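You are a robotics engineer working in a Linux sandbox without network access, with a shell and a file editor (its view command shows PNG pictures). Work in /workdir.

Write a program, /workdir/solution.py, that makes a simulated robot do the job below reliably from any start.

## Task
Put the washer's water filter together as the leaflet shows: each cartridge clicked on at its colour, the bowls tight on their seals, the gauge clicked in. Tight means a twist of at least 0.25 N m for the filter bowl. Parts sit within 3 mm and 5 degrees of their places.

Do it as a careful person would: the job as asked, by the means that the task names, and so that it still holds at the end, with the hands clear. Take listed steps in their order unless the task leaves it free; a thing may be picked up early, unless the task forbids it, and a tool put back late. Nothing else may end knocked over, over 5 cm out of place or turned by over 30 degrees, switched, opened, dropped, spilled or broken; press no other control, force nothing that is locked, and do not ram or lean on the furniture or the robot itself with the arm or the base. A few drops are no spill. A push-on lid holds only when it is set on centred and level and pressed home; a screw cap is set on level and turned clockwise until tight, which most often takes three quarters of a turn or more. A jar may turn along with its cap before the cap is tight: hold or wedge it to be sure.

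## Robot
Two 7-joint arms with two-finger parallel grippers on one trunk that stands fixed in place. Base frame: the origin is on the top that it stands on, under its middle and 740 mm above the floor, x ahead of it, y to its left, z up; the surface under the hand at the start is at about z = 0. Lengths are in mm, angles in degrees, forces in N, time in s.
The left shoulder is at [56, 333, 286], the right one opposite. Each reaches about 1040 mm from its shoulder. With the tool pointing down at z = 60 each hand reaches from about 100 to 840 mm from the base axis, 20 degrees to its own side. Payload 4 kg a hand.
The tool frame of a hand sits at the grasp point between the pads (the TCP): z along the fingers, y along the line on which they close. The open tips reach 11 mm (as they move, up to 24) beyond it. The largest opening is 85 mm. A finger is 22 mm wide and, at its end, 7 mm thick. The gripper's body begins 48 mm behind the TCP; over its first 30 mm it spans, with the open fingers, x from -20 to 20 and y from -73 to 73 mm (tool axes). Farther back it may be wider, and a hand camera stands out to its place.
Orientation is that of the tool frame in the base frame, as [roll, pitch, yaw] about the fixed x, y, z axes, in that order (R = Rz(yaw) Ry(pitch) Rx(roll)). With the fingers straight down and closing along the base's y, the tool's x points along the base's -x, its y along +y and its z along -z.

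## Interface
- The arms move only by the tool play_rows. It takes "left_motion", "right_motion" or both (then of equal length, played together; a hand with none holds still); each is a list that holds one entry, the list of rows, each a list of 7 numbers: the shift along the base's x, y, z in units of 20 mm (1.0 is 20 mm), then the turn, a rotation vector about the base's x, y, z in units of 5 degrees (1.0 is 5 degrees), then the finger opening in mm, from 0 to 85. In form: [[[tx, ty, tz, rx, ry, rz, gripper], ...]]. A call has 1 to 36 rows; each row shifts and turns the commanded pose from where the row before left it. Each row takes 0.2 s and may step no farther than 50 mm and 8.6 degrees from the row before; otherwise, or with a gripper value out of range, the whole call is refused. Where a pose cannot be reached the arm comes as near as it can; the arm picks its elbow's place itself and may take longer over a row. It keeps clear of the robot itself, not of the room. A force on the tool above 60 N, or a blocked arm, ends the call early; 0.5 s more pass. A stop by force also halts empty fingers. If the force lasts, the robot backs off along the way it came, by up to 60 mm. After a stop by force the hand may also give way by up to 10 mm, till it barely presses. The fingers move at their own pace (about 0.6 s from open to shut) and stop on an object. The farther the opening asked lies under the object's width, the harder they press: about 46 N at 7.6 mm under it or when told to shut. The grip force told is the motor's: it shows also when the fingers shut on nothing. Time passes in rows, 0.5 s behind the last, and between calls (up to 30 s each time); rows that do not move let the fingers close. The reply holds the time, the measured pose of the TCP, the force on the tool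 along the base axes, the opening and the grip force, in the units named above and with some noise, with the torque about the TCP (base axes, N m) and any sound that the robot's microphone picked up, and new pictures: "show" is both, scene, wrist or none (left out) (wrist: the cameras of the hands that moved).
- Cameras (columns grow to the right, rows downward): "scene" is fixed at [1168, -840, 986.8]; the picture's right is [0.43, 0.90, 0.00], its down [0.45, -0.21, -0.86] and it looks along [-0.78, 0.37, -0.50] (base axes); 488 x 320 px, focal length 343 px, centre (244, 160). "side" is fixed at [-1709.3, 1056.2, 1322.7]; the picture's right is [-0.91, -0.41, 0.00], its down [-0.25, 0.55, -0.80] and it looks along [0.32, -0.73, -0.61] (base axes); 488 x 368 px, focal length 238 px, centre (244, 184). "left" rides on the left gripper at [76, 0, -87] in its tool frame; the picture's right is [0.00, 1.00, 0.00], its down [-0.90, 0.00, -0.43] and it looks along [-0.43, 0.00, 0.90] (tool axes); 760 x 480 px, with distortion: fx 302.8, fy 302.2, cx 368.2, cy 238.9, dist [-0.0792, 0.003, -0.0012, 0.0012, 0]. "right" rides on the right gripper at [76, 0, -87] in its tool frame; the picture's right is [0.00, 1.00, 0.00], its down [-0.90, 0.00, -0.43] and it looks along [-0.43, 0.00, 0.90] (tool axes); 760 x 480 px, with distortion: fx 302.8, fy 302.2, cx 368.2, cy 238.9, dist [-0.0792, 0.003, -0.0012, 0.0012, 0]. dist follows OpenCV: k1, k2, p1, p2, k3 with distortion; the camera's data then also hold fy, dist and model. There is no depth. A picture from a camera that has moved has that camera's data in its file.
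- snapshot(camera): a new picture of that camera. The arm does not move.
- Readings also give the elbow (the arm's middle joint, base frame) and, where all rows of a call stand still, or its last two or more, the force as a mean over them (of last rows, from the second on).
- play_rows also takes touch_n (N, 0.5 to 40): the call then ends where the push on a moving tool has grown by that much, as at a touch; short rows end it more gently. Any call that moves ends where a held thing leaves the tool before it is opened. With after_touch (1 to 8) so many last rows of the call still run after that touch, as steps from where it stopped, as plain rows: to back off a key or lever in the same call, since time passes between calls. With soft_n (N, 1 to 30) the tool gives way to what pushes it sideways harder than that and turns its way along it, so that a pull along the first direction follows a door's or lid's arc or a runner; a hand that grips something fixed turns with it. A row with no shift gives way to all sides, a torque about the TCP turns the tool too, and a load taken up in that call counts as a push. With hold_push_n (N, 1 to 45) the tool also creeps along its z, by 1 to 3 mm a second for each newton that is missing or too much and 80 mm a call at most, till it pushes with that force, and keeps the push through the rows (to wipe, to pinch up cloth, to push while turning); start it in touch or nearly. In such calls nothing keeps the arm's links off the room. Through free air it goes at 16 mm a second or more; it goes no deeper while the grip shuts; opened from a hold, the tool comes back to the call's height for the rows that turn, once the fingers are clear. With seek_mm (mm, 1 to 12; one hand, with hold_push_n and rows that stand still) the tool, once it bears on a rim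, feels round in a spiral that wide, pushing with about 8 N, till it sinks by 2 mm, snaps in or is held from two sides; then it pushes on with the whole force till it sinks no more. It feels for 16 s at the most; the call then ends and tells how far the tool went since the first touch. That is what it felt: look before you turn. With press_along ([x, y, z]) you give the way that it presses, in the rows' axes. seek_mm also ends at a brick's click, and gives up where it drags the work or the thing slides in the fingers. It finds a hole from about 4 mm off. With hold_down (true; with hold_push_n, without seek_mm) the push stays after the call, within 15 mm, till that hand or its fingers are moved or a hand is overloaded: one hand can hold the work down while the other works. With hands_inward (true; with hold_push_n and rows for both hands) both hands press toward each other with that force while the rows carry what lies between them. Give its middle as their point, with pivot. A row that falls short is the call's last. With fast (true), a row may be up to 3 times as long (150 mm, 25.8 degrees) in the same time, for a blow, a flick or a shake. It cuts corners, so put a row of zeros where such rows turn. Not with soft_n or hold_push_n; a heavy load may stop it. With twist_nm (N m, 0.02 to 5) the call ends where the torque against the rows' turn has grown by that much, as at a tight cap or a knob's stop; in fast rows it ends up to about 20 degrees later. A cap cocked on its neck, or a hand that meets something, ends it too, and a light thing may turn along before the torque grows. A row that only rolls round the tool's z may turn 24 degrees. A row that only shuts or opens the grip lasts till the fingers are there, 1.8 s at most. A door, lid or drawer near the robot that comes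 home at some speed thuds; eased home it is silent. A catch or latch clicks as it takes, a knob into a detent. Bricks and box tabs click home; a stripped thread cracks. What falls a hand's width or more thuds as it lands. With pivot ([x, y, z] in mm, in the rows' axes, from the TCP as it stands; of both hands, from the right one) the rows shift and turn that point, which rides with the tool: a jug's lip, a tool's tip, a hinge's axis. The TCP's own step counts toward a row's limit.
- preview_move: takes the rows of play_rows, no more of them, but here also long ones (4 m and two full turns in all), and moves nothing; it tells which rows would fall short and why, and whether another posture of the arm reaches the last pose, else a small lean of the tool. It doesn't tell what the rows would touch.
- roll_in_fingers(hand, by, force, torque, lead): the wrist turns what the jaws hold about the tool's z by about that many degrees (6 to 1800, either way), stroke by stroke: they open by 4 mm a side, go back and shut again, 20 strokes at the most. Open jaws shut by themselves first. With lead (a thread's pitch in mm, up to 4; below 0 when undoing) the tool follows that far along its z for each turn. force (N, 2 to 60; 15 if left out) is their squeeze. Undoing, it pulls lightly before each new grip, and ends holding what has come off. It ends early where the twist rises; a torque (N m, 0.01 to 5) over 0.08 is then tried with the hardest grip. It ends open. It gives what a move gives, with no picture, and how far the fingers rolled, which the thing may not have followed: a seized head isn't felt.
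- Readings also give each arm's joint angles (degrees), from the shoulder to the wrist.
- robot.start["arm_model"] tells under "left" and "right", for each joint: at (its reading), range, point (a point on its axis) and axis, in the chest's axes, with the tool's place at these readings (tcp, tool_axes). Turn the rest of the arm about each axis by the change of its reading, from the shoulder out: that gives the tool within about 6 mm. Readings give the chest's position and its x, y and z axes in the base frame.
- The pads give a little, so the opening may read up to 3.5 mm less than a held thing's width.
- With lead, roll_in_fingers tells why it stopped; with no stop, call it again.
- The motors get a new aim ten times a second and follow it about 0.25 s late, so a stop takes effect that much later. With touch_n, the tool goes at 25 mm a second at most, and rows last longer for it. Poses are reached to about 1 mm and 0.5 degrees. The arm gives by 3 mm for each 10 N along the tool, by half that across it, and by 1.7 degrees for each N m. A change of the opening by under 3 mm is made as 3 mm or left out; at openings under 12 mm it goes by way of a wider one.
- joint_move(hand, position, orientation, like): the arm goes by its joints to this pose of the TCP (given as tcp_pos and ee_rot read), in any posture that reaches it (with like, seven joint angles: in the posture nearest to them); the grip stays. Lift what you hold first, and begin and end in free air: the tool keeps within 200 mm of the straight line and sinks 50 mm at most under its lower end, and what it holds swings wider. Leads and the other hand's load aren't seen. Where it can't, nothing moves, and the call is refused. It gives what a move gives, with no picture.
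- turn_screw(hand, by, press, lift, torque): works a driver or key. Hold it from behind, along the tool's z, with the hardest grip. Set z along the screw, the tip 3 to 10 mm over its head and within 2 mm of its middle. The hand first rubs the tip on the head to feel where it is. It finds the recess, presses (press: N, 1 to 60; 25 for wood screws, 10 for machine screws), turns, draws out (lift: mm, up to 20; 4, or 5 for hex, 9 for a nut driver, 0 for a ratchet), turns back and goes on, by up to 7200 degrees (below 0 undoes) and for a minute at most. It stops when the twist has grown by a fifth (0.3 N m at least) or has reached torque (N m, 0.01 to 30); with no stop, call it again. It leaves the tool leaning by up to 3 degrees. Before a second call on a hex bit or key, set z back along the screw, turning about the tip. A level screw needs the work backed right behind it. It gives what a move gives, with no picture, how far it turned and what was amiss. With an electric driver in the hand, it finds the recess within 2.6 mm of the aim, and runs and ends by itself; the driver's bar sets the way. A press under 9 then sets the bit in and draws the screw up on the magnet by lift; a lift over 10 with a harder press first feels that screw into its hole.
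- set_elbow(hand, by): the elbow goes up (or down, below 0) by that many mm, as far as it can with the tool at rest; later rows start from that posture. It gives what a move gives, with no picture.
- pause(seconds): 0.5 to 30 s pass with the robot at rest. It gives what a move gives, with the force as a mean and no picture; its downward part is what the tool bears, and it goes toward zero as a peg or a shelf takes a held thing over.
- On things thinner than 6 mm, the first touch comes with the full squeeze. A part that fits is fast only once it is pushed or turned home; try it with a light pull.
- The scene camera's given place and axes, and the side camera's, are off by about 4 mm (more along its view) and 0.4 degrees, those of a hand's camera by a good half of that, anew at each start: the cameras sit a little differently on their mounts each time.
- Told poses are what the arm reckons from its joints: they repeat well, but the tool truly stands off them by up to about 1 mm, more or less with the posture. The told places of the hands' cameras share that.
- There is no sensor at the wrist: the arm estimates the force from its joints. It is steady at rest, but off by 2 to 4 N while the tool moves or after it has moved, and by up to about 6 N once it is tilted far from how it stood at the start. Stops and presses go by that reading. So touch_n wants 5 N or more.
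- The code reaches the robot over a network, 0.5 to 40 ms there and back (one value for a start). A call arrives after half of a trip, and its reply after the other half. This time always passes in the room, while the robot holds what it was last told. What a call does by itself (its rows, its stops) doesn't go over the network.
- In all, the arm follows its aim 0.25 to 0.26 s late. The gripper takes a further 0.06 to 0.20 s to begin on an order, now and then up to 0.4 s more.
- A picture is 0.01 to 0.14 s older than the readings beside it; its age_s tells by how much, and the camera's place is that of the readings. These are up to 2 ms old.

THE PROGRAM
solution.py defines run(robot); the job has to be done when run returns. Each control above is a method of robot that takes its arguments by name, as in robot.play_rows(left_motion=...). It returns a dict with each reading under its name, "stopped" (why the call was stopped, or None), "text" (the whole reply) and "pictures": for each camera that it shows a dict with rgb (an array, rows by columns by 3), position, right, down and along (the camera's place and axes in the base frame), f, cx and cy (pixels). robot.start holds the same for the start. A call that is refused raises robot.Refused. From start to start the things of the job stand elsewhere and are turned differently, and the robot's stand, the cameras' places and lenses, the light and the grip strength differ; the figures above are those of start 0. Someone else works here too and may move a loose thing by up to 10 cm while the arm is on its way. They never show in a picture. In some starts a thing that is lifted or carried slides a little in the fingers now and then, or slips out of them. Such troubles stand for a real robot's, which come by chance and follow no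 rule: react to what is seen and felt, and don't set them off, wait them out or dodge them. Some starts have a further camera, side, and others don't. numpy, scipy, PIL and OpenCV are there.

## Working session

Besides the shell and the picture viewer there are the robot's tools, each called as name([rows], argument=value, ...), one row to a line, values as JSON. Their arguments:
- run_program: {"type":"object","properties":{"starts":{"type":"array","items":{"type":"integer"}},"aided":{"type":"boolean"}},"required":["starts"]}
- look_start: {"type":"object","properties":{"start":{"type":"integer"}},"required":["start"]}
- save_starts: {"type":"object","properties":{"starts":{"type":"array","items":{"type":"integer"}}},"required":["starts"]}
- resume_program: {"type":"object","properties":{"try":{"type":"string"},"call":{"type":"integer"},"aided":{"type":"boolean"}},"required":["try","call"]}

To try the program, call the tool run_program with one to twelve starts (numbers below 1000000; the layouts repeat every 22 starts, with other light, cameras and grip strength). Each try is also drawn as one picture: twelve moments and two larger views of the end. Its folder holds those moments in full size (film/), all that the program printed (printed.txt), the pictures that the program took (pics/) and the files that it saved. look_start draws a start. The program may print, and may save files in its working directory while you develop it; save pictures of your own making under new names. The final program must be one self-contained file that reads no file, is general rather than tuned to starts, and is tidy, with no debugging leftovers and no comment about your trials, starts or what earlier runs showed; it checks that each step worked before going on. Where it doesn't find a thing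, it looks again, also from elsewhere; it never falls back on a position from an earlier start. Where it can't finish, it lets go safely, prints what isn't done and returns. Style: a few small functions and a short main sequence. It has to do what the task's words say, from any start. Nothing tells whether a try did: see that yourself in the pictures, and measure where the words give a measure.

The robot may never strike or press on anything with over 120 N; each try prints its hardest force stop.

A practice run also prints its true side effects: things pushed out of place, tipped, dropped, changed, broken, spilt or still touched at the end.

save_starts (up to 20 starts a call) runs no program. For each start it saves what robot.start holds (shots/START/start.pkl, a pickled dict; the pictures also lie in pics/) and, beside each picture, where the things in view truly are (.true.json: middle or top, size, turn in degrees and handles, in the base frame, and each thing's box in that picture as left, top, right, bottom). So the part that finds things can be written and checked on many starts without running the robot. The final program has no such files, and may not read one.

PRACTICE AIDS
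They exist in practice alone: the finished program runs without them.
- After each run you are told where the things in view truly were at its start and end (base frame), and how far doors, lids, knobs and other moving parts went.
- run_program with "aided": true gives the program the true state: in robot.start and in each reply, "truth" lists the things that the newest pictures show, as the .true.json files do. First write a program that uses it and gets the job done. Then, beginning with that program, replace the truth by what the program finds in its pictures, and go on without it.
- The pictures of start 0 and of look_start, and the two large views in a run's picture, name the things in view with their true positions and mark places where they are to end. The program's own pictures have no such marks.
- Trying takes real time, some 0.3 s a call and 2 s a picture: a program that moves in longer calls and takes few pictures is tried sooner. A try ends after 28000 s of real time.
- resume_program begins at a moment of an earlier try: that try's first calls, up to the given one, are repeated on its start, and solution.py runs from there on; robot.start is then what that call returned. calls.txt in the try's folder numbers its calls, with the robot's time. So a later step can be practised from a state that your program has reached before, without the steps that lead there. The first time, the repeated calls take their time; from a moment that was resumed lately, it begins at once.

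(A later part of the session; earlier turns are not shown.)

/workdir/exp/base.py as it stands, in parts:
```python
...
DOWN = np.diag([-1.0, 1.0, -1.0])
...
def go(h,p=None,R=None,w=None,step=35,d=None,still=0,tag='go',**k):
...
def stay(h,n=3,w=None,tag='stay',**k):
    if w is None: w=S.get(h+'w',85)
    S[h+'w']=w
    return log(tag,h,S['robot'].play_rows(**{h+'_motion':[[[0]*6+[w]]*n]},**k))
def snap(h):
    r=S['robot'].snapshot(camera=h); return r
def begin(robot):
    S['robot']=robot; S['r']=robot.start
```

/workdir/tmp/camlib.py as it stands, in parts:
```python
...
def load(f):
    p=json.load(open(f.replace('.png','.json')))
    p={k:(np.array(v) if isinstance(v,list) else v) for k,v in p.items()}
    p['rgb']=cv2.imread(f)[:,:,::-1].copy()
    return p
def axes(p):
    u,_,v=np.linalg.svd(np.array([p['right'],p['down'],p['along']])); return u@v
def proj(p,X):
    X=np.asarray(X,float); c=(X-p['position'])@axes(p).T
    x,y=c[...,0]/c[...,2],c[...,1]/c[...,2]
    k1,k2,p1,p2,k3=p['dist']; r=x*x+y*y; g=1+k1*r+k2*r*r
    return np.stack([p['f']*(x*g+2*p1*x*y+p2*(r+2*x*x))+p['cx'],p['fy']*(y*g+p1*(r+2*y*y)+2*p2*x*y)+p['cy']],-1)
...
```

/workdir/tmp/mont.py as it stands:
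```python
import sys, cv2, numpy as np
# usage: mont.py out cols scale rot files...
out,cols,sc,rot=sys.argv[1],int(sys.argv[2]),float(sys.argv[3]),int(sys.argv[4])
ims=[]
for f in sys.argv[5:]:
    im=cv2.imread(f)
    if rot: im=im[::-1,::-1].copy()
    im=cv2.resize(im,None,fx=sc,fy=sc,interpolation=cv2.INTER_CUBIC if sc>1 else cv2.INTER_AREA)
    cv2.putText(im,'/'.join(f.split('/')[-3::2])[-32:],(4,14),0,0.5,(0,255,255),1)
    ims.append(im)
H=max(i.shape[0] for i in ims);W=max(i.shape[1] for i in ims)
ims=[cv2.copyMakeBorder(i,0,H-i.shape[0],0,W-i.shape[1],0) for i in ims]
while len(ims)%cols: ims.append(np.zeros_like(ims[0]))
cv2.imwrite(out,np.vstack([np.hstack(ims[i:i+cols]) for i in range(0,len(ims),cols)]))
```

run_program(starts=[3])

```text
start 3: the program ran to its end; ended at 77 s after 49 calls; force stops 0; side effects: none; picture: runs/003_start3/film.png
truly, at the start (base frame, mm): filter head middle [269.0, -25.0, 30.0], turned -13.0 degrees; seal ring middle [257.0, 332.0, 19.0], turned -86.0 degrees; seal ring middle [262.0, 260.0, 19.0], turned -86.0 degrees; seal ring middle [268.0, 188.0, 19.0], turned -86.0 degrees; sediment cartridge middle [352.0, 267.0, 47.0], turned -86.0 degrees; filter bowl middle [368.0, -272.0, 53.0], turned -105.0 degrees; carbon cartridge middle [375.0, 330.0, 24.0], turned 49.0 degrees; filter bowl middle [343.0, -397.0, 35.0], turned -176.0 degrees; resin cartridge middle [373.0, 136.0, 21.0], turned -158.0 degrees; filter bowl middle [255.0, -344.0, 53.0], turned -105.0 degrees; pressure gauge middle [196.0, -313.0, 17.0], turned 78.0 degrees; filter leaflet middle [554.0, 33.0, 133.0], turned -93.0 degrees; bowl board middle [311.0, -308.0, 11.0], turned -105.0 degrees; seal board middle [307.0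, 264.0, 9.0], turned -86.0 degrees
truly, at the end (base frame, mm): filter head middle [269.0, -25.0, 30.0], turned -13.0 degrees; seal ring middle [257.0, 332.0, 19.0], turned -86.0 degrees; seal ring middle [262.0, 260.0, 19.0], turned -86.0 degrees; seal ring middle [268.0, 188.0, 19.0], turned -86.0 degrees; sediment cartridge middle [352.0, 267.0, 47.0], turned -86.0 degrees; filter bowl middle [368.0, -272.0, 53.0], turned -105.0 degrees; carbon cartridge middle [375.0, 330.0, 24.0], turned 49.0 degrees; filter bowl middle [343.0, -397.0, 35.0], turned -176.0 degrees; resin cartridge middle [373.0, 136.0, 21.0], turned -158.0 degrees; filter bowl middle [255.0, -344.0, 53.0], turned -105.0 degrees; pressure gauge middle [196.0, -313.0, 17.0], turned 78.0 degrees; filter leaflet middle [554.0, 33.0, 133.0], turned -93.0 degrees; bowl board middle [311.0, -308.0, 11.0], turned -105.0 degrees; blue shorts middle [539.0, -399.0, 33.0], its own corners (two of the hem, then the upper outer ends) [[493.0, -389.0, 1.0], [502.0, -519.0, 1.0], [607.0, -517.0, 6.0], [632.0, -369.0, 2.0]], the middle of its top edge [559.0, -475.0, 1.0], 18% lying open; seal board middle [307.0, 264.0, 9.0], turned -86.0 degrees
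 no clear posture reaches the last pose from here; it does with the tool turned by [-30.0, 0.0, 0.0] degrees about the base axes)', 'pictures': {}}
{'stopped': None, 'text': 'every row is in reach', 'every row is in reach': '', 'pictures': {}}
jm right t 46.4 p [399.8, -250.1, 299.8] [179.9, -0.1, 180.0] F [-1.0, -0.1, -1.7] T [0.11, -0.14, -0.05] w 85.1 0.1 q [-9.0, 8.2, -25.2, 100.0, 3.5, 72.8, 163.1] stop None []
stay right t 48.9 p [399.8, -250.1, 299.6] [179.9, -0.2, -179.9] F [-1.1, 0.0, -1.7] T [0.1, -0.15, -0.06] w 85.1 0.1 q [-9.0, 8.2, -25.2, 100.0, 3.5, 72.8, 163.1] stop None []
go [ 399.8 -250.1  199.6] right t 50.0 p [400.0, -250.0, 200.4] [179.9, -0.3, -179.9] F [-0.7, 0.2, 0.6] T [0.22, 0.05, 0.15] w 85.1 0.0 q [-7.2, 15.1, -24.8, 112.2, 7.5, 54.5, 158.9] stop None []
go [ 400.  -250.   300.4] right t 51.2 p [400.0, -250.6, 300.1] [179.9, -0.1, -180.0] F [0.4, 0.1, -2.7] T [0.13, 0.16, -0.08] w 85.1 0.1 q [-9.5, 8.2, -25.7, 100.0, 3.6, 72.8, 163.0] stop None []
jm right t 58.2 p [400.3, -250.0, 299.9] [179.8, 0.1, -179.9] F [-0.1, -0.4, 0.3] T [0.13, -0.1, 0.01] w 85.1 0.1 q [134.5, -47.1, 70.8, 102.3, 44.0, 94.9, 113.5] stop None []
stay right t 60.7 p [400.1, -250.0, 300.0] [179.8, 0.1, -179.9] F [-0.2, -0.5, 0.4] T [0.15, -0.1, 0.01] w 85.1 0.0 q [134.5, -47.0, 70.8, 102.3, 44.0, 94.9, 113.5] stop None []
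go [ 400.1 -250.   200. ] right t 61.8 p [399.5, -249.7, 199.9] [179.9, -0.1, -179.9] F [-1.3, -0.9, 1.3] T [0.19, -0.26, 0.2] w 85.1 0.0 q [137.0, -53.3, 79.8, 114.6, 52.6, 83.1, 107.4] stop None []
go [ 399.5 -249.7  299.9] right t 62.9 p [400.2, -250.3, 300.1] [179.8, 0.1, -180.0] F [-0.6, 0.1, -1.2] T [0.08, 0.05, -0.08] w 85.1 0.1 q [134.2, -46.6, 71.2, 102.3, 43.6, 94.5, 114.0] stop None []
jm right t 71.5 p [400.3, -249.6, 299.2] [-179.9, 0.0, 180.0] F [-0.6, -0.6, -0.6] T [0.03, 0.05, 0.05] w 85.1 0.0 q [-44.5, 23.4, -79.7, 99.2, 23.6, 77.5, 140.3] stop None []
stay right t 74.0 p [400.2, -249.6, 299.3] [-179.9, 0.0, 180.0] F [-0.5, -0.5, -0.5] T [0.01, 0.07, 0.05] w 85.1 0.1 q [-44.5, 23.4, -79.7, 99.2, 23.6, 77.5, 140.3] stop None []
go [ 400.2 -249.6  199.3] right t 75.3 p [400.2, -249.9, 200.2] [-179.9, 0.0, 180.0] F [-2.4, -0.3, -0.8] T [0.19, -0.37, 0.0] w 85.1 0.1 q [-36.9, 29.7, -70.9, 111.5, 32.1, 62.1, 132.3] stop None []
go [ 400.2 -249.9  300.2] right t 76.5 p [400.1, -250.1, 299.8] [-179.9, 0.1, 180.0] F [-1.1, -0.1, -1.8] T [0.03, -0.09, -0.16] w 85.1 0.2 q [-44.7, 23.2, -79.7, 99.2, 23.5, 77.5, 140.5] stop None []
```

```bash
cd /workdir; P=runs/003_start3/pics; ls $P/*.png | tr '\n' ' '; grep -v "^go\|^stay\|^jm" runs/003_start3/printed.txt | cut -c1-600; grep "^go" runs/003_start3/printed.txt | head -22 | cut -c1-260;  python3 tmp/mont.py tmp/a.png 3 0.7 1 $(ls $P/*_right.png | tail -n +2); python3 tmp/mont.py tmp/b.png 2 1 1 $(ls $P/*_left.png | tail -n +3)
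```

```text
runs/003_start3/pics/000_left.png runs/003_start3/pics/000_right.png runs/003_start3/pics/000_scene.png runs/003_start3/pics/000_side.png runs/003_start3/pics/003_right.png runs/003_start3/pics/006_right.png runs/003_start3/pics/008_right.png runs/003_start3/pics/010_right.png runs/003_start3/pics/012_right.png runs/003_start3/pics/016_right.png runs/003_start3/pics/018_right.png runs/003_start3/pics/021_right.png runs/003_start3/pics/026_left.png runs/003_start3/pics/029_left.png runs/003_start3/pics/031_left.png runs/003_start3/pics/033_left.png runs/003_start3/pics/036_left.png runs/003_start3/pics/039_left.png runs/003_start3/pics/042_left.png {'stopped': None, 'text': 'right hand would fall short: row 1 (row 1: joint 4 at its end (1 is at the shoulder); short by 84.0 mm and 0.0 degrees; no clear posture reaches the last pose from here; it does with the tool turned by [-30.0, 0.0, 0.0] degrees about the base axes)', 'right hand would fall short': 'row 1 (row 1: joint 4 at its end (1 is at the shoulder); short by 84.0 mm and 0.0 degrees; no clear posture reaches the last pose from here; it does with the tool turned by [-30.0, 0.0, 0.0] degrees about the base axes)', 'pictures': {}}
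{'stopped': None, 'text': 'every row is in reach', 'every row is in reach': '', 'pictures': {}}
go [400 450 300] left t 1.4 p [399.8, 449.6, 299.7] [180.0, 0.3, 180.0] F [0.7, -0.5, 0.2] T [0.0, 0.12, -0.16] w 85.1 0.1 q [27.7, 10.6, 56.8, 100.6, -9.4, 73.4, -148.7] stop None []
go [246.2 -15.3 170. ] right t 3.2 p [245.5, -15.8, 170.7] [180.0, 0.1, 180.0] F [0.2, 0.3, -1.1] T [0.17, 0.03, 0.04] w 85.1 0.1 q [48.5, 18.5, -13.8, 113.0, 5.8, 49.1, 114.6] stop None []
go [258.7 -36.9 170. ] right t 5.3 p [259.6, -36.5, 169.2] [-179.9, 0.1, -119.7] F [-0.6, 1.1, -0.3] T [-0.19, -0.05, 0.09] w 85.1 0.1 q [34.4, 19.1, -27.0, 114.5, 11.4, 48.9, 172.6] stop None []
go [283.7 -36.9 170. ] right t 7.6 p [284.5, -37.1, 171.0] [-179.9, 0.2, -60.5] F [-1.1, -0.3, -1.1] T [0.15, -0.03, 0.0] w 85.1 0.0 q [7.8, 73.5, -110.0, 111.3, 67.0, 101.5, 175.1] stop None []
go [296.2 -15.3 170. ] right t 8.6 p [283.8, -34.1, 170.5] [-179.8, -0.1, -53.1] F [-1.0, -1.5, -1.9] T [0.23, -0.07, -0.02] w 85.1 0.0 q [14.6, 84.7, -122.0, 111.1, 72.0, 117.4, 175.2] stop None ['right hand out of reach, approached as far as the arm can: row
go [271.2 -40.3 170. ] right t 10.1 p [271.7, -40.7, 169.7] [-180.0, -0.2, -90.1] F [-0.4, -0.8, -0.9] T [0.27, -0.06, -0.05] w 85.1 0.0 q [7.9, 71.5, -108.6, 112.9, 65.4, 99.1, 144.1] stop None []
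go [271.7 -40.7 169.7] right t 12.2 p [271.3, -40.5, 169.6] [180.0, 0.3, -150.1] F [-0.6, -1.5, -1.2] T [0.38, 0.0, -0.02] w 85.1 0.0 q [4.7, 62.2, -99.9, 113.3, 61.0, 87.4, 90.2] stop None []
go [249.6  -2.8 170. ] right t 14.4 p [249.9, -2.4, 171.0] [-180.0, -0.2, 150.0] F [-0.3, -1.6, -1.1] T [0.43, -0.05, -0.03] w 85.1 0.0 q [10.9, 51.0, -86.4, 109.3, 53.2, 75.1, 36.0] stop None []
go [271.2   9.7 170. ] right t 16.5 p [271.7, 9.1, 169.9] [-180.0, -0.1, 90.0] F [-1.5, 0.8, -1.0] T [-0.09, -0.26, 0.0] w 85.1 0.1 q [13.5, 42.1, -72.0, 105.8, 44.2, 66.2, -11.2] stop None []
go [292.9  -2.8 170. ] right t 18.6 p [293.1, -2.9, 170.0] [180.0, 0.0, 30.1] F [-1.0, 0.5, -1.1] T [-0.02, 0.08, -0.05] w 85.1 0.1 q [16.7, 33.3, -55.9, 105.6, 32.2, 58.7, -55.7] stop None []
go [293.1  -2.9 170. ] right t 20.7 p [293.1, -2.7, 169.3] [179.9, -0.1, 90.2] F [-0.9, -0.2, -0.4] T [0.19, -0.22, -0.02] w 85.1 0.1 q [10.2, 42.6, -72.1, 105.6, 44.7, 66.5, -7.8] stop None []
go [ 350 -100  250] right t 23.7 p [349.7, -100.2, 250.5] [179.9, 0.3, -179.9] F [0.0, 0.0, -0.1] T [0.02, -0.01, 0.1] w 85.1 0.1 q [-11.3, 55.3, -104.7, 102.7, 53.2, 94.4, 82.6] stop None []
go [350 200 300] left t 26.8 p [350.2, 200.5, 299.9] [179.9, 50.2, 89.6] F [-1.0, 0.4, 1.7] T [0.05, 0.1, -0.06] w 85.1 0.0 q [23.4, 12.3, 52.1, 121.8, -50.8, 87.3, -38.9] stop None []
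go [ 350 -100  200] right t 29.8 p [349.1, -99.7, 199.8] [-179.7, 0.0, -90.1] F [-0.9, 0.2, -0.5] T [0.13, -0.15, 0.05] w 85.1 0.1 q [-6.7, 69.4, -110.8, 108.5, 63.6, 101.9, 161.5] stop None []
go [ 350 -100  200] right t 31.1 p [349.9, -100.0, 199.2] [179.7, 0.1, -90.1] F [-1.3, -0.2, -1.0] T [0.11, -0.22, 0.04] w 30.4 0.2 q [-6.9, 69.7, -110.9, 108.1, 63.5, 101.9, 162.1] stop None []
go [ 350 -100  200] right t 34.6 p [350.4, -100.5, 200.9] [-179.9, -0.4, -179.8] F [-1.3, -0.5, -1.1] T [0.26, -0.06, 0.0] w 55.7 0.0 q [-11.8, 54.3, -95.7, 107.6, 53.9, 84.4, 84.5] stop None []
go [300 300 330] left t 36.3 p [300.3, 300.2, 330.9] [179.2, 49.8, 44.7] F [0.5, -2.6, 2.8] T [0.44, -0.18, -0.45] w 85.1 0.0 q [11.1, 24.5, 43.1, 98.1, -25.2, 114.0, -7.6] stop None []
go [ 400 -300  300] right t 38.4 p [399.6, -300.2, 300.6] [179.8, 0.1, 179.8] F [0.1, 1.1, -0.9] T [-0.04, 0.04, -0.1] w 85.1 0.1 q [-47.5, 52.2, -112.3, 100.6, 48.1, 100.2, 115.1] stop None []
go [250 300 330] left t 39.5 p [249.3, 300.3, 329.4] [-179.3, 70.1, 45.5] F [0.7, -2.4, 3.6] T [0.58, -0.29, -0.41] w 85.1 0.0 q [-8.1, 30.3, 22.8, 105.1, -21.9, 117.5, -5.4] stop None []
go [400 100 330] left t 41.8 p [400.5, 99.9, 329.9] [-179.9, 49.9, 15.0] F [0.4, -1.7, 3.0] T [0.21, -0.09, -0.33] w 85.1 0.1 q [9.2, 44.1, -16.3, 58.6, -20.8, 117.6, -43.3] stop None []
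go [ 399.8 -250.1  199.6] right t 50.0 p [400.0, -250.0, 200.4] [179.9, -0.3, -179.9] F [-0.7, 0.2, 0.6] T [0.22, 0.05, 0.15] w 85.1 0.0 q [-7.2, 15.1, -24.8, 112.2, 7.5, 54.5, 158.9] stop None []
go [ 400.  -250.   300.4] right t 51.2 p [400.0, -250.6, 300.1] [179.9, -0.1, -180.0] F [0.4, 0.1, -2.7] T [0.13, 0.16, -0.08] w 85.1 0.1 q [-9.5, 8.2, -25.7, 100.0, 3.6, 72.8, 163.0] stop None []
```

View /workdir/tmp/a.png

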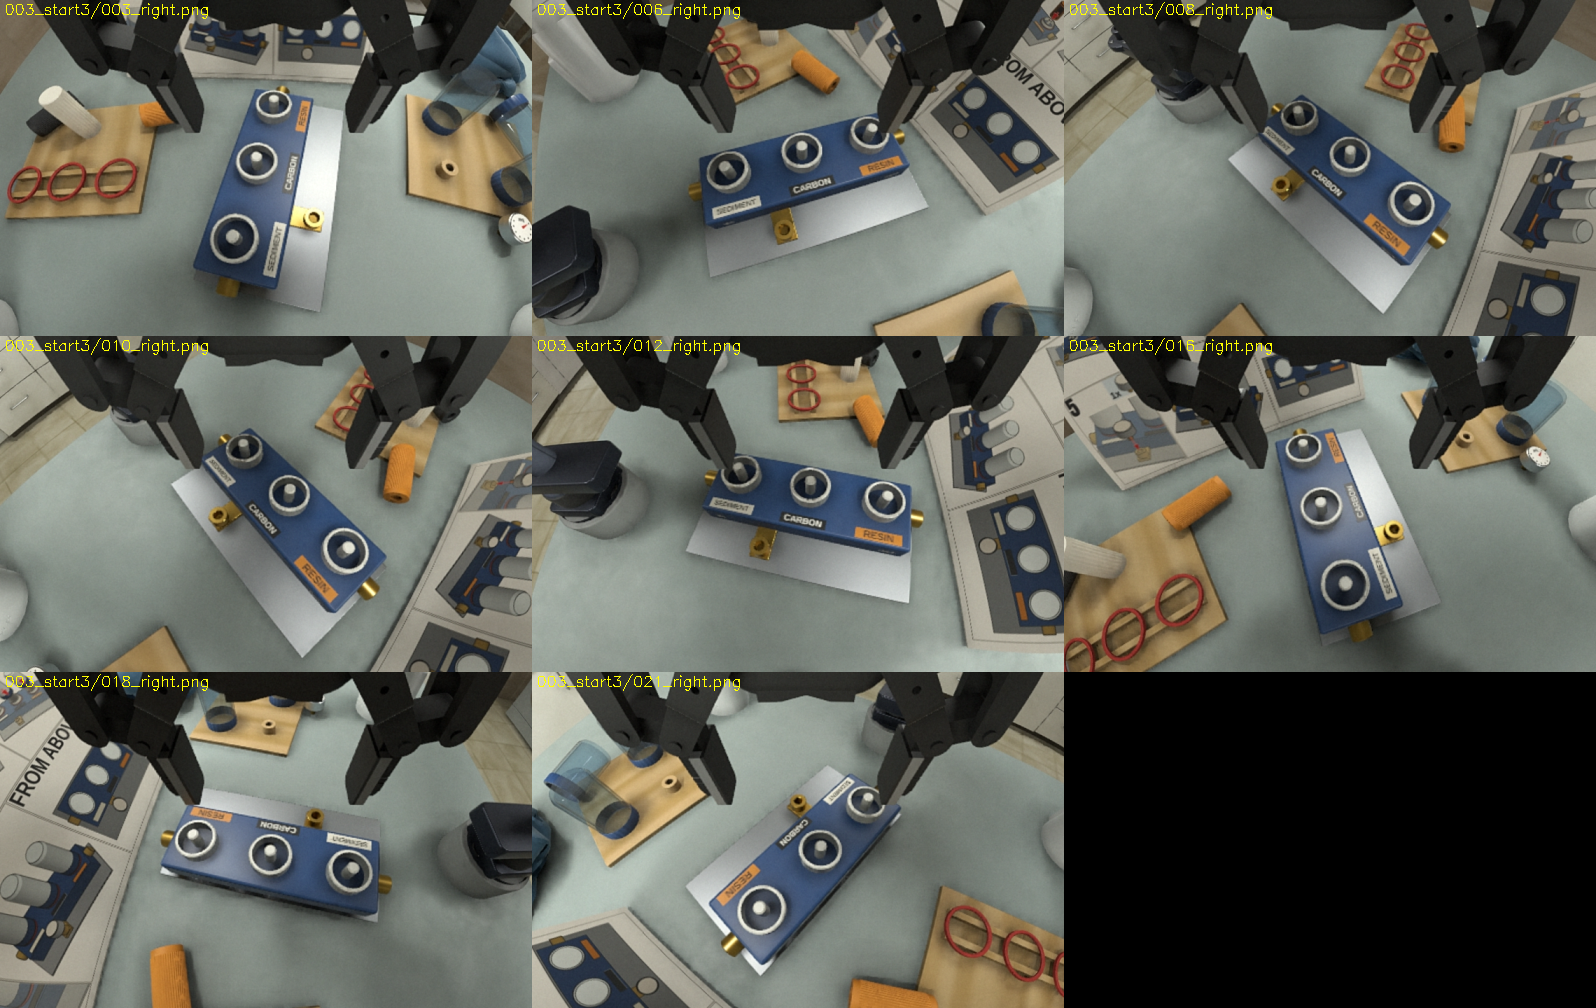

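View /workdir/tmp/b.png

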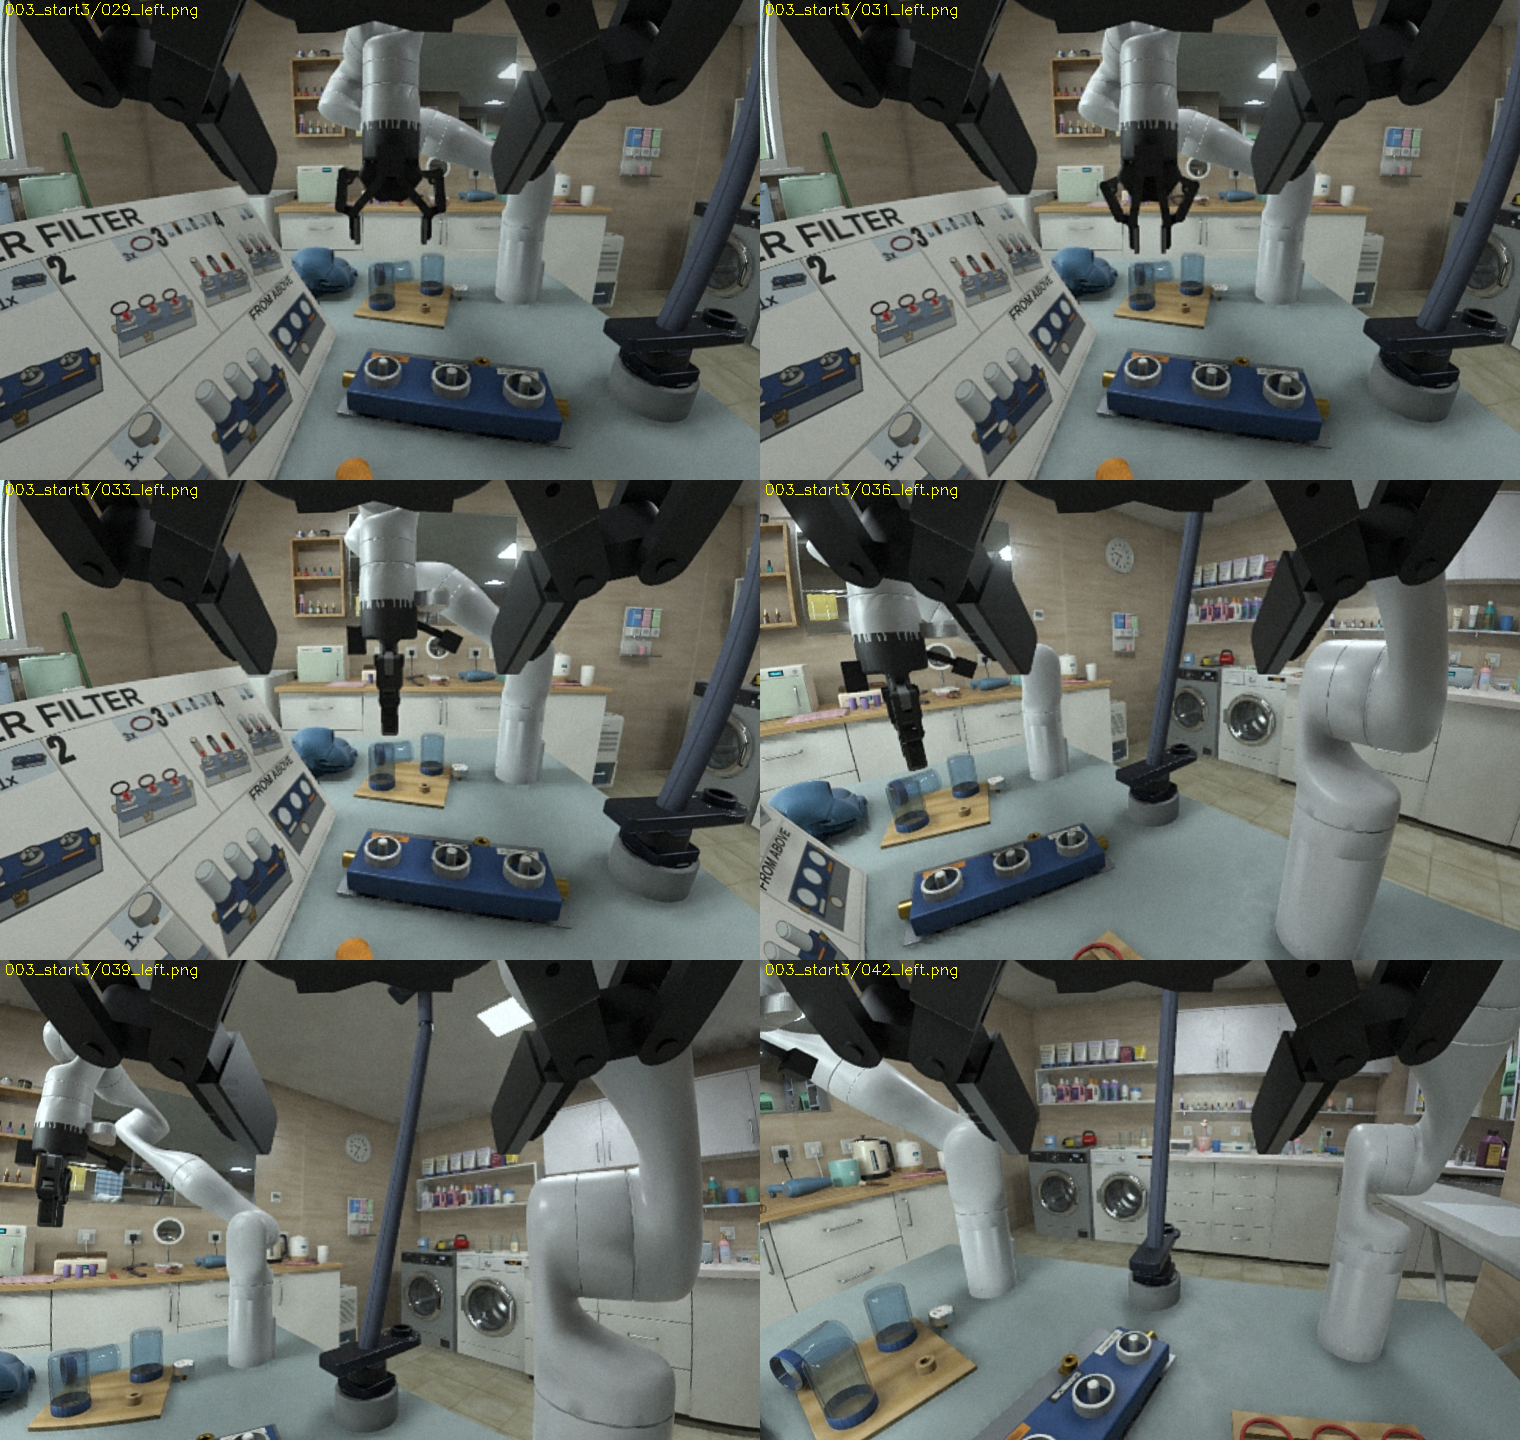

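```bash
cd /workdir; cat > tmp/fithead.py <<'E'
import sys; sys.path.insert(0,'tmp')
from camlib import *
from scipy.spatial.transform import Rotation as Rot
from scipy.ndimage import map_coordinates
np.set_printoptions(precision=2,suppress=True,linewidth=200)
def rz(a): return Rot.from_euler('z', a, degrees=True).as_matrix()
names='x y yaw sp ro ri zt zb rs zs px py pz pr lx ly lw lh tx ty tz ax ay az'.split()
def adj(p,c):
    A=axes(p); q=dict(p); q['position']=p['position']+c[:3]@A
    B=Rot.from_rotvec(c[3:],degrees=True).as_matrix()@A; q['right'],q['down'],q['along']=B; return q
def circ(c,r,n=36):
    a=np.arange(n)*2*np.pi/n; N=np.c_[np.cos(a),np.sin(a),0*a]; return np.array(c)+r*N,N
def model(v,p):
    g=dict(zip(names,v)); R=rz(g['yaw']); o=np.array([g['x'],g['y'],0]); eye=(p['position']-o)@R
    P=[];N=[];W=[];ID=[]
    def add(X,n,w,i): P.append(X);N.append(n);W.append(w*np.ones(len(X)));ID.append(np.full(len(X),i))
    for k in (-1,0,1):
        c=np.array([k*g['sp'],0,0]); d=eye-c; d[2]=0; d/=np.linalg.norm(d)
        X,n=circ(c+[0,0,g['zt']],g['ro']); add(X,n,n@d<-0.1,0)
        X,n=circ(c+[0,0,g['zt']],g['ri']); add(X,-n,1,1)
        X,n=circ(c+[0,0,g['zb']],g['ro']); add(X,n,(n@d>0.4),2)
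        X,n=circ(c+[0,0,g['zs']],g['rs'],12); add(X,n,n@d<0.2,3)
        if k:
            t=np.linspace(-.8,.8,6)
            for s in (-1,1):
                add(np.c_[c[0]+g['lx']+t*g['lw'],g['ly']+s*g['lh']+0*t,g['zb']+0*t],np.tile([0,s,0],(6,1)),1,4)
                add(np.c_[c[0]+g['lx']+s*g['lw']+0*t,g['ly']+t*g['lh']*.6,g['zb']+0*t],np.tile([s,0,0],(6,1)),1,4)
    X,n=circ([g['px'],g['py'],g['pz']],g['pr'],16); add(X,-n,1,5)
    return np.vstack(P)@R.T+o,np.vstack(N)@R.T,np.concatenate(W),np.concatenate(ID)
def run(files,x,y,yaw,free_cam=True):
    c=np.array([x,y])+rz(yaw)[:2,:2]@[0,24]
    v=np.array([*c,yaw,84,22.5,18.5,50,36,6,60,-44,-70,25,5,0,-39,26,6,0,0,0,0,0,0.])
    ps=[load(f) for f in files]
    for p in ps: p['g']=cv2.GaussianBlur(p['rgb'][...,0].astype(np.float32),(0,0),.7)
    for it,rad in enumerate((6,6,5,4,3,3,2,2,2,2)):
        J=[];r=[];ids=[]
        for p in ps:
            X,N,W,ID=model(v,p); q=adj(p,v[-6:]); u=proj(q,X); n=proj(q,X+N*.1)-u
            t=proj(q,X+np.cross([0,0,1],N)*.1)-u; m=np.c_[t[:,1],-t[:,0]]; m*=np.sign((m*n).sum(1))[:,None]; n=m/np.linalg.norm(m,axis=1,keepdims=True)
            s=np.arange(-rad,rad+.01,.25); pts=u[:,None]+s[None,:,None]*n[:,None]
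            I=map_coordinates(p['g'],[pts[...,1],pts[...,0]],order=3,mode='nearest'); G=-np.gradient(I,.25,axis=1)
            b=(G*np.exp(-(s/rad)**2/2)).argmax(1); b=np.array([max(1,i-3)+G[k,max(1,i-3):min(len(s)-1,i+4)].argmax() for k,i in enumerate(b)]); k=np.arange(len(b))
            off=s[b]+.25*np.clip((G[k,b-1]-G[k,b+1])/(2*(G[k,b-1]-2*G[k,b]+G[k,b+1])-1e-9),-1,1)
            ok=(W>0)&(G[k,b]>6)
            j=np.stack([((proj(adj(p,(v+e)[-6:]),model(v+e,p)[0])-u)*n).sum(1)/.01 for e in np.eye(len(v))*.01],1)
            J.append(j[ok]);r.append(off[ok]);ids.append(ID[ok]); p['u']=u[W>0]
        J=np.vstack(J);r=np.concatenate(r);ids=np.concatenate(ids)
        prior=np.full(len(v),1e-3 if it>1 else 300); prior[:3]=1e-3; prior[-6:]=[.1,.1,.1,4,4,4]
        d=np.zeros(len(v)); v0=np.r_[np.zeros(len(v)-6),v[-6:]]
        for _ in range(8):
            w=1/(1+((r-J@d)/(rad*.2))**2)
            d=np.linalg.solve((J.T*w)@J+np.diag(prior),(J.T*w)@r-prior*v0)
        v=v+d
    print({k:round(float(a),2) for k,a in zip(names,v)}); print('med res',[round(float(np.median(abs(r[ids==i]))),2) for i in range(6)])
    return v,ps
P='runs/003_start3/pics/'
v,ps=run([P+f'{i:03d}_right.png' for i in (3,6,8,10,12,16,18,21)],269,-25,-13)
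print('local of the stated middle',(np.array([269,-25])-v[:2])@rz(v[2])[:2,:2])
ims=[]
for p in ps[:2]:
    c=p['u'].mean(0).astype(int); im=cv2.resize(p['rgb'][:,:,::-1],None,fx=4,fy=4,interpolation=cv2.INTER_CUBIC)
    for u in p['u']: cv2.circle(im,tuple(((u+.5)*4).astype(int)),1,(0,0,255),-1)
    ims.append(im[max(0,c[1]*4-500):,c[0]*4-400:][:1000,:800])
cv2.imwrite('tmp/a.png',np.hstack(ims))
P='runs/002_start0/pics/'
v,ps=run([P+f'{i:03d}_right.png' for i in (17,19,21,24)],197,-90,-55)
print('local of the stated middle',(np.array([197,-90])-v[:2])@rz(v[2])[:2,:2])
E
python3 tmp/fithead.py
```

```text
{'x': 276.13, 'y': 3.46, 'yaw': -12.79, 'sp': 85.08, 'ro': 22.7, 'ri': 19.26, 'zt': 48.82, 'zb': 34.07, 'rs': 6.0, 'zs': 56.49, 'px': -42.56, 'py': -75.26, 'pz': 21.81, 'pr': 5.97, 'lx': 0.0, 'ly': -40.05, 'lw': 26.2, 'lh': 6.21, 'tx': 0.51, 'ty': -2.43, 'tz': -1.0, 'ax': -0.12, 'ay': -0.09, 'az': -0.12}
med res [0.24, 0.19, 0.45, 0.22, 0.23, 0.27]
local of the stated middle [ -0.65 -29.34]
{'x': 221.32, 'y': -73.3, 'yaw': -54.81, 'sp': 85.07, 'ro': 22.81, 'ri': 18.98, 'zt': 50.86, 'zb': 35.76, 'rs': 5.93, 'zs': 58.63, 'px': -42.53, 'py': -74.94, 'pz': 23.15, 'pr': 6.07, 'lx': 0.05, 'ly': -39.82, 'lw': 26.36, 'lh': 6.38, 'tx': -0.06, 'ty': 2.37, 'tz': -1.25, 'ax': 0.25, 'ay': -0.31, 'az': 0.29}
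med res [0.22, 0.26, 0.24, 0.26, 0.18, 0.32]
local of the stated middle [ -0.36 -29.5 ]
```

View /workdir/tmp/a.png

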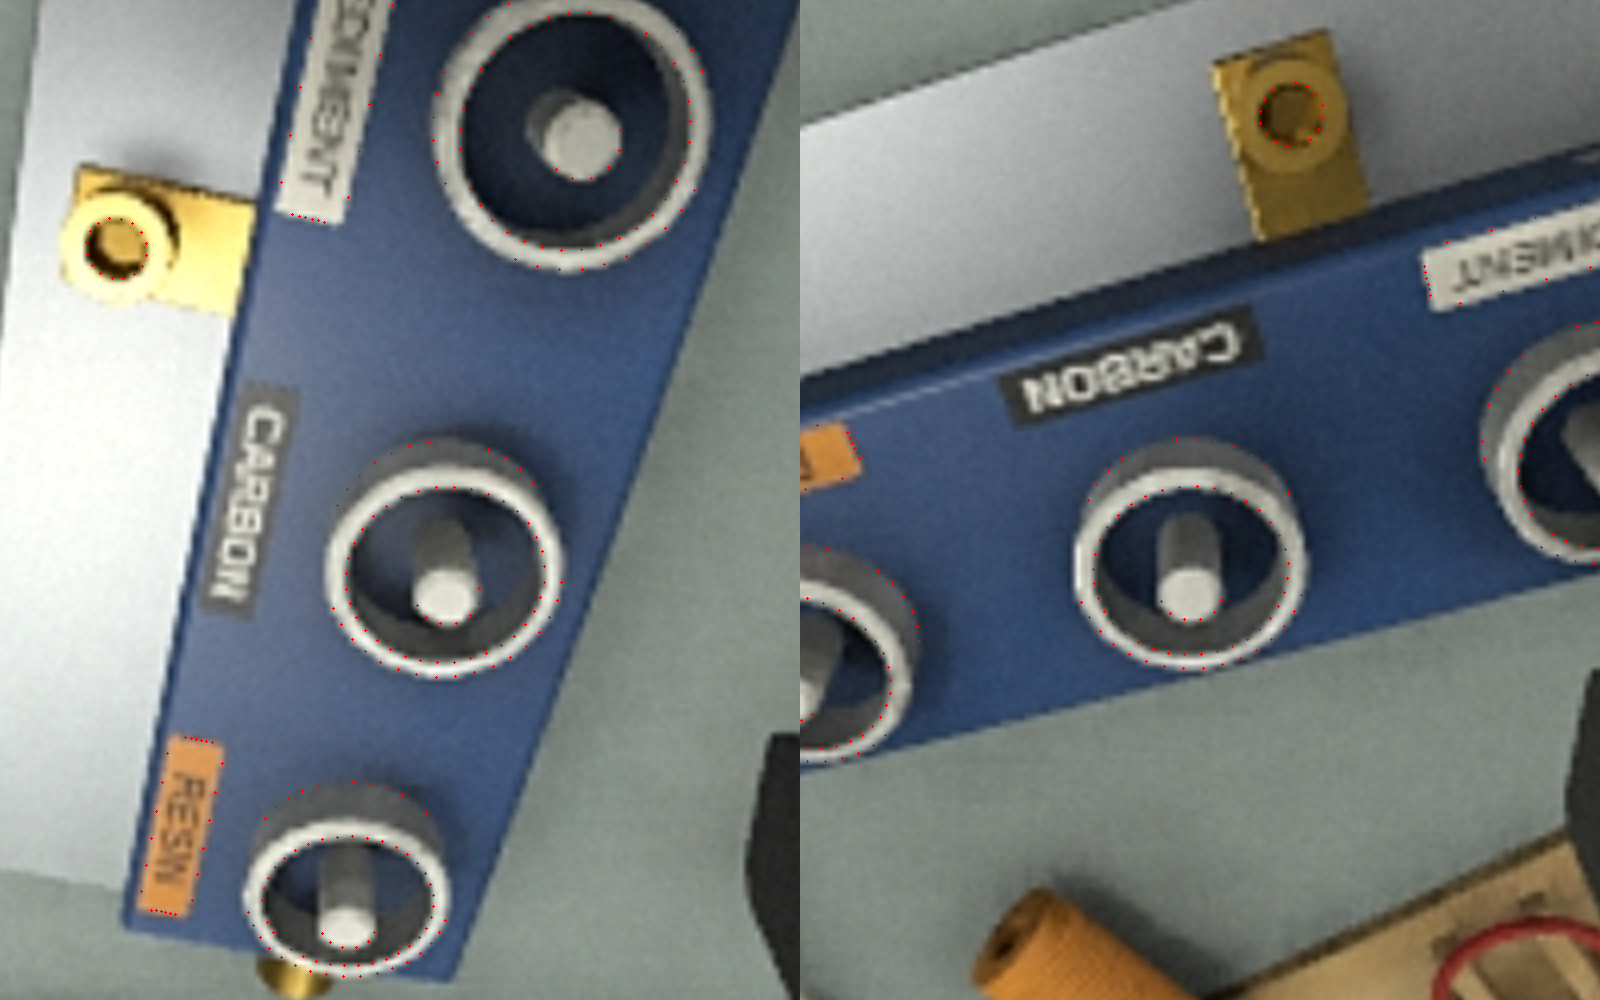

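```bash
cd /workdir
cat exp/base.py - > solution.py <<'E'
def run(robot):
    begin(robot)
    N=lambda k,y=0: np.array([276.13,3.46])+rz(-12.79)[:2,:2]@[85*k,y]
    go('left',[400,520,330],DOWN)
    R=rz(4)@DOWN
    go('right',[268,188,150],R,w=64)
    go('right',[268,188,36.5],R,step=15,still=2); snap('right')
    for w in (58,54,51,48,45):
        stay('right',3,w=w); snap('right')
    stay('right',3,w=60)
    stay('right',3,w=52)
    go('right',d=[0,0,70],step=10); snap('right')
    go('right',[*N(-1),110],rz(-13)@DOWN)
    go('right',[*N(-1),78],step=10,still=2); snap('right')
    stay('right',3)
    go('right',d=[0,0,-25],step=2,touch_n=8); snap('right')
    stay('right',3)
    stay('right',3,w=64); snap('right')
    go('right',d=[0,0,60]); r=snap('right'); print([t for t in r['truth'] if 'ring' in t['name']])
E
```

```text
(no output)
```

run_program(starts=[3], aided=true)

```text
start 3: the program ran to its end; ended at 29 s after 29 calls; force stops 0; side effects: none; picture: runs/004_start3/film.png
truly, at the start (base frame, mm): filter head middle [269.0, -25.0, 30.0], turned -13.0 degrees; seal ring middle [257.0, 332.0, 19.0], turned -86.0 degrees; seal ring middle [262.0, 260.0, 19.0], turned -86.0 degrees; seal ring middle [268.0, 188.0, 19.0], turned -86.0 degrees; sediment cartridge middle [352.0, 267.0, 47.0], turned -86.0 degrees; filter bowl middle [368.0, -272.0, 53.0], turned -105.0 degrees; carbon cartridge middle [375.0, 330.0, 24.0], turned 49.0 degrees; filter bowl middle [343.0, -397.0, 35.0], turned -176.0 degrees; resin cartridge middle [373.0, 136.0, 21.0], turned -158.0 degrees; filter bowl middle [255.0, -344.0, 53.0], turned -105.0 degrees; pressure gauge middle [196.0, -313.0, 17.0], turned 78.0 degrees; filter leaflet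 middle [554.0, 33.0, 133.0], turned -93.0 degrees; bowl board middle [311.0, -308.0, 11.0], turned -105.0 degrees; seal board middle [307.0, 264.0, 9.0], turned -86.0 degrees
truly, at the end (base frame, mm): filter head middle [269.0, -25.0, 30.0], turned -13.0 degrees; seal ring middle [257.0, 332.0, 19.0], turned -86.0 degrees; seal ring middle [262.0, 260.0, 19.0], turned -86.0 degrees; seal ring middle [268.0, 188.0, 19.0], turned -85.0 degrees; sediment cartridge middle [352.0, 267.0, 47.0], turned -86.0 degrees; filter bowl middle [368.0, -272.0, 53.0], turned -105.0 degrees; carbon cartridge middle [375.0, 330.0, 24.0], turned 49.0 degrees; filter bowl middle [343.0, -397.0, 35.0], turned -176.0 degrees; resin cartridge middle [373.0, 136.0, 21.0], turned -158.0 degrees; filter bowl middle [255.0, -344.0, 53.0], turned -105.0 degrees; pressure gauge middle [196.0, -313.0, 17.0], turned 78.0 degrees; seal board middle [307.0, 264.0, 9.0], turned -86.0 degrees; folded red shorts middle [168.0, -58.0, -166.0], turned -89.0 degrees; filter leaflet middle [554.0, 33.0, 133.0], turned -93.0 degrees; bowl board middle [311.0, -308.0, 11.0], turned -105.0 degrees; iron middle [140.0, 770.0, 215.0], turned 70.0 degrees
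8, 0.0, -176.0] F [-1.5, -0.5, -1.3] T [0.14, -0.16, 0.0] w 60.0 0.1 q [62.0, 50.8, -10.6, 81.0, 10.7, 49.0, 108.1] stop None []
stay right t 16.2 p [268.4, 189.2, 38.7] [179.8, 0.0, -176.0] F [-1.3, -0.4, -1.5] T [0.12, -0.14, 0.0] w 52.1 0.5 q [62.0, 50.8, -10.6, 81.1, 10.7, 49.0, 108.1] stop None []
go [268.4 189.2 108.7] right t 18.1 p [268.5, 188.0, 107.5] [-179.8, -0.2, -176.0] F [-1.1, -0.7, -1.2] T [0.17, -0.2, -0.08] w 52.1 0.0 q [61.2, 45.4, -12.3, 77.6, 10.2, 58.4, 108.6] stop None []
go [193.2  22.3 110. ] right t 19.8 p [193.5, 22.3, 109.4] [179.9, 0.2, 167.1] F [-0.3, -0.1, 0.1] T [0.13, 0.06, -0.16] w 52.1 0.0 q [62.4, 26.0, -9.1, 115.9, 6.6, 38.4, 91.4] stop None []
go [193.2  22.3  78. ] right t 21.5 p [193.0, 22.3, 77.3] [-179.9, 0.1, 167.2] F [0.7, 0.8, -0.2] T [0.06, 0.08, 0.04] w 52.1 0.0 q [63.0, 30.1, -8.5, 117.6, 8.0, 33.0, 90.2] stop None []
stay right t 22.6 p [193.1, 22.4, 77.4] [-179.9, 0.1, 167.2] F [0.7, 0.7, -0.2] T [0.06, 0.08, 0.03] w 52.1 0.1 q [63.0, 30.1, -8.5, 117.6, 8.0, 33.0, 90.2] stop None []
go [193.1  22.4  52.4] right t 25.9 p [193.1, 22.8, 56.7] [-179.9, 0.1, 167.2] F [-0.4, -0.5, 1.0] T [0.19, -0.05, 0.1] w 52.1 0.1 q [63.4, 32.8, -8.0, 118.5, 8.9, 29.4, 89.3] stop stopped in row 13 (right hand): the force on the tool changed by as much as was asked; the commanded pose now lies on the row's line, as far along as the tool got ["stopped in row 13 (right hand): the force on the tool changed by as much as was asked; the commanded pose now lies on the row's line, as far along as the tool got"]
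stay right t 27.0 p [193.1, 22.8, 56.7] [-179.9, 0.1, 167.2] F [-0.5, -0.4, 0.8] T [0.2, -0.07, 0.1] w 52.1 0.2 q [63.4, 32.8, -7.9, 118.4, 9.0, 29.4, 89.3] stop None []
stay right t 28.5 p [193.1, 22.8, 56.7] [-179.9, 0.1, 167.2] F [-0.3, -0.1, 0.2] T [0.17, -0.06, 0.09] w 64.0 0.1 q [63.4, 32.8, -7.9, 118.5, 9.0, 29.4, 89.3] stop None []
go [193.1  22.8 116.7] right t 29.4 p [192.7, 22.4, 116.8] [180.0, 0.1, 167.2] F [-0.7, -0.6, -1.0] T [0.26, -0.1, -0.04] w 64.0 0.2 q [61.1, 25.3, -10.8, 115.4, 7.3, 39.9, 90.7] stop None []
[{'name': 'seal ring', 'centre': [257.0, 332.0, 19.0], 'size': [55.0, 55.0, 4.0], 'yaw': -86.0, 'tilt': 0, 'foot_top_z': [17.0, 21.0]}, {'name': 'seal ring', 'centre': [262.0, 260.0, 19.0], 'size': [55.0, 55.0, 4.0], 'yaw': -86.0, 'tilt': 0, 'foot_top_z': [17.0, 21.0]}, {'name': 'seal ring', 'centre': [268.0, 188.0, 19.0], 'size': [55.0, 55.0, 4.0], 'yaw': -85.0, 'tilt': 0, 'foot_top_z': [17.0, 21.0]}]
```

```bash
cd /workdir; P=runs/004_start3/pics; cut -c1-200 runs/004_start3/printed.txt | head -12;  python3 tmp/mont.py tmp/a.png 3 0.7 1 $(ls $P/*_right.png | tail -n +2 | head -9)
```

```text
go [400 520 330] left t 1.5 p [399.4, 519.4, 329.3] [-179.9, 0.2, 180.0] F [1.1, -0.2, -0.2] T [0.07, 0.19, 0.0] w 85.1 0.1 q [14.1, 14.6, 56.5, 91.5, -12.5, 80.5, -136.4] stop None []
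go [268 188 150] right t 4.0 p [267.5, 188.1, 150.0] [179.8, 0.1, -176.1] F [-0.1, -0.1, -0.6] T [0.12, 0.02, -0.04] w 64.4 0.0 q [62.2, 41.9, -10.8, 75.5, 8.1, 63.1, 109.9] stop None []
go [268.  188.   36.5] right t 6.5 p [268.4, 188.1, 36.3] [-179.9, -0.1, -176.1] F [-0.1, -0.1, 0.4] T [0.09, -0.03, 0.04] w 64.4 0.0 q [62.2, 51.0, -10.5, 80.9, 10.7, 49.1, 108.0] stop None []
stay right t 8.0 p [268.4, 188.1, 36.4] [-179.9, -0.1, -176.1] F [-0.4, 0.0, 0.9] T [0.07, -0.09, 0.04] w 58.3 0.1 q [62.2, 51.0, -10.5, 81.0, 10.7, 49.1, 108.0] stop None []
stay right t 9.3 p [268.3, 188.3, 37.3] [179.9, -0.1, -176.1] F [-0.8, -0.3, 0.8] T [0.31, -0.07, -0.01] w 54.7 0.9 q [62.1, 50.9, -10.5, 81.1, 10.7, 48.9, 108.1] stop None []
stay right t 10.7 p [268.3, 188.5, 38.1] [180.0, -0.1, -176.1] F [-2.2, -0.6, 2.5] T [0.34, -0.28, -0.02] w 50.4 0.9 q [62.1, 50.9, -10.5, 80.9, 10.7, 49.2, 108.1] stop None []
stay right t 12.0 p [268.3, 189.0, 38.4] [179.7, 0.0, -176.0] F [-1.6, -1.0, 1.8] T [0.4, -0.16, -0.04] w 48.1 2.0 q [62.1, 50.8, -10.6, 81.1, 10.7, 48.9, 108.1] stop None []
stay right t 13.1 p [268.4, 189.6, 38.8] [179.8, 0.0, -176.0] F [-2.0, 0.5, 3.4] T [0.38, -0.27, -0.03] w 45.2 2.4 q [62.1, 50.8, -10.6, 80.9, 10.7, 49.1, 108.1] stop None []
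stay right t 14.8 p [268.4, 189.3, 38.7] [179.8, 0.0, -176.0] F [-1.5, -0.5, -1.3] T [0.14, -0.16, 0.0] w 60.0 0.1 q [62.0, 50.8, -10.6, 81.0, 10.7, 49.0, 108.1] stop None []
stay right t 16.2 p [268.4, 189.2, 38.7] [179.8, 0.0, -176.0] F [-1.3, -0.4, -1.5] T [0.12, -0.14, 0.0] w 52.1 0.5 q [62.0, 50.8, -10.6, 81.1, 10.7, 49.0, 108.1] stop None []
go [268.4 189.2 108.7] right t 18.1 p [268.5, 188.0, 107.5] [-179.8, -0.2, -176.0] F [-1.1, -0.7, -1.2] T [0.17, -0.2, -0.08] w 52.1 0.0 q [61.2, 45.4, -12.3, 77.6, 10.2, 58.4, 108.6] stop None []
go [193.2  22.3 110. ] right t 19.8 p [193.5, 22.3, 109.4] [179.9, 0.2, 167.1] F [-0.3, -0.1, 0.1] T [0.13, 0.06, -0.16] w 52.1 0.0 q [62.4, 26.0, -9.1, 115.9, 6.6, 38.4, 91.4] stop None []
```

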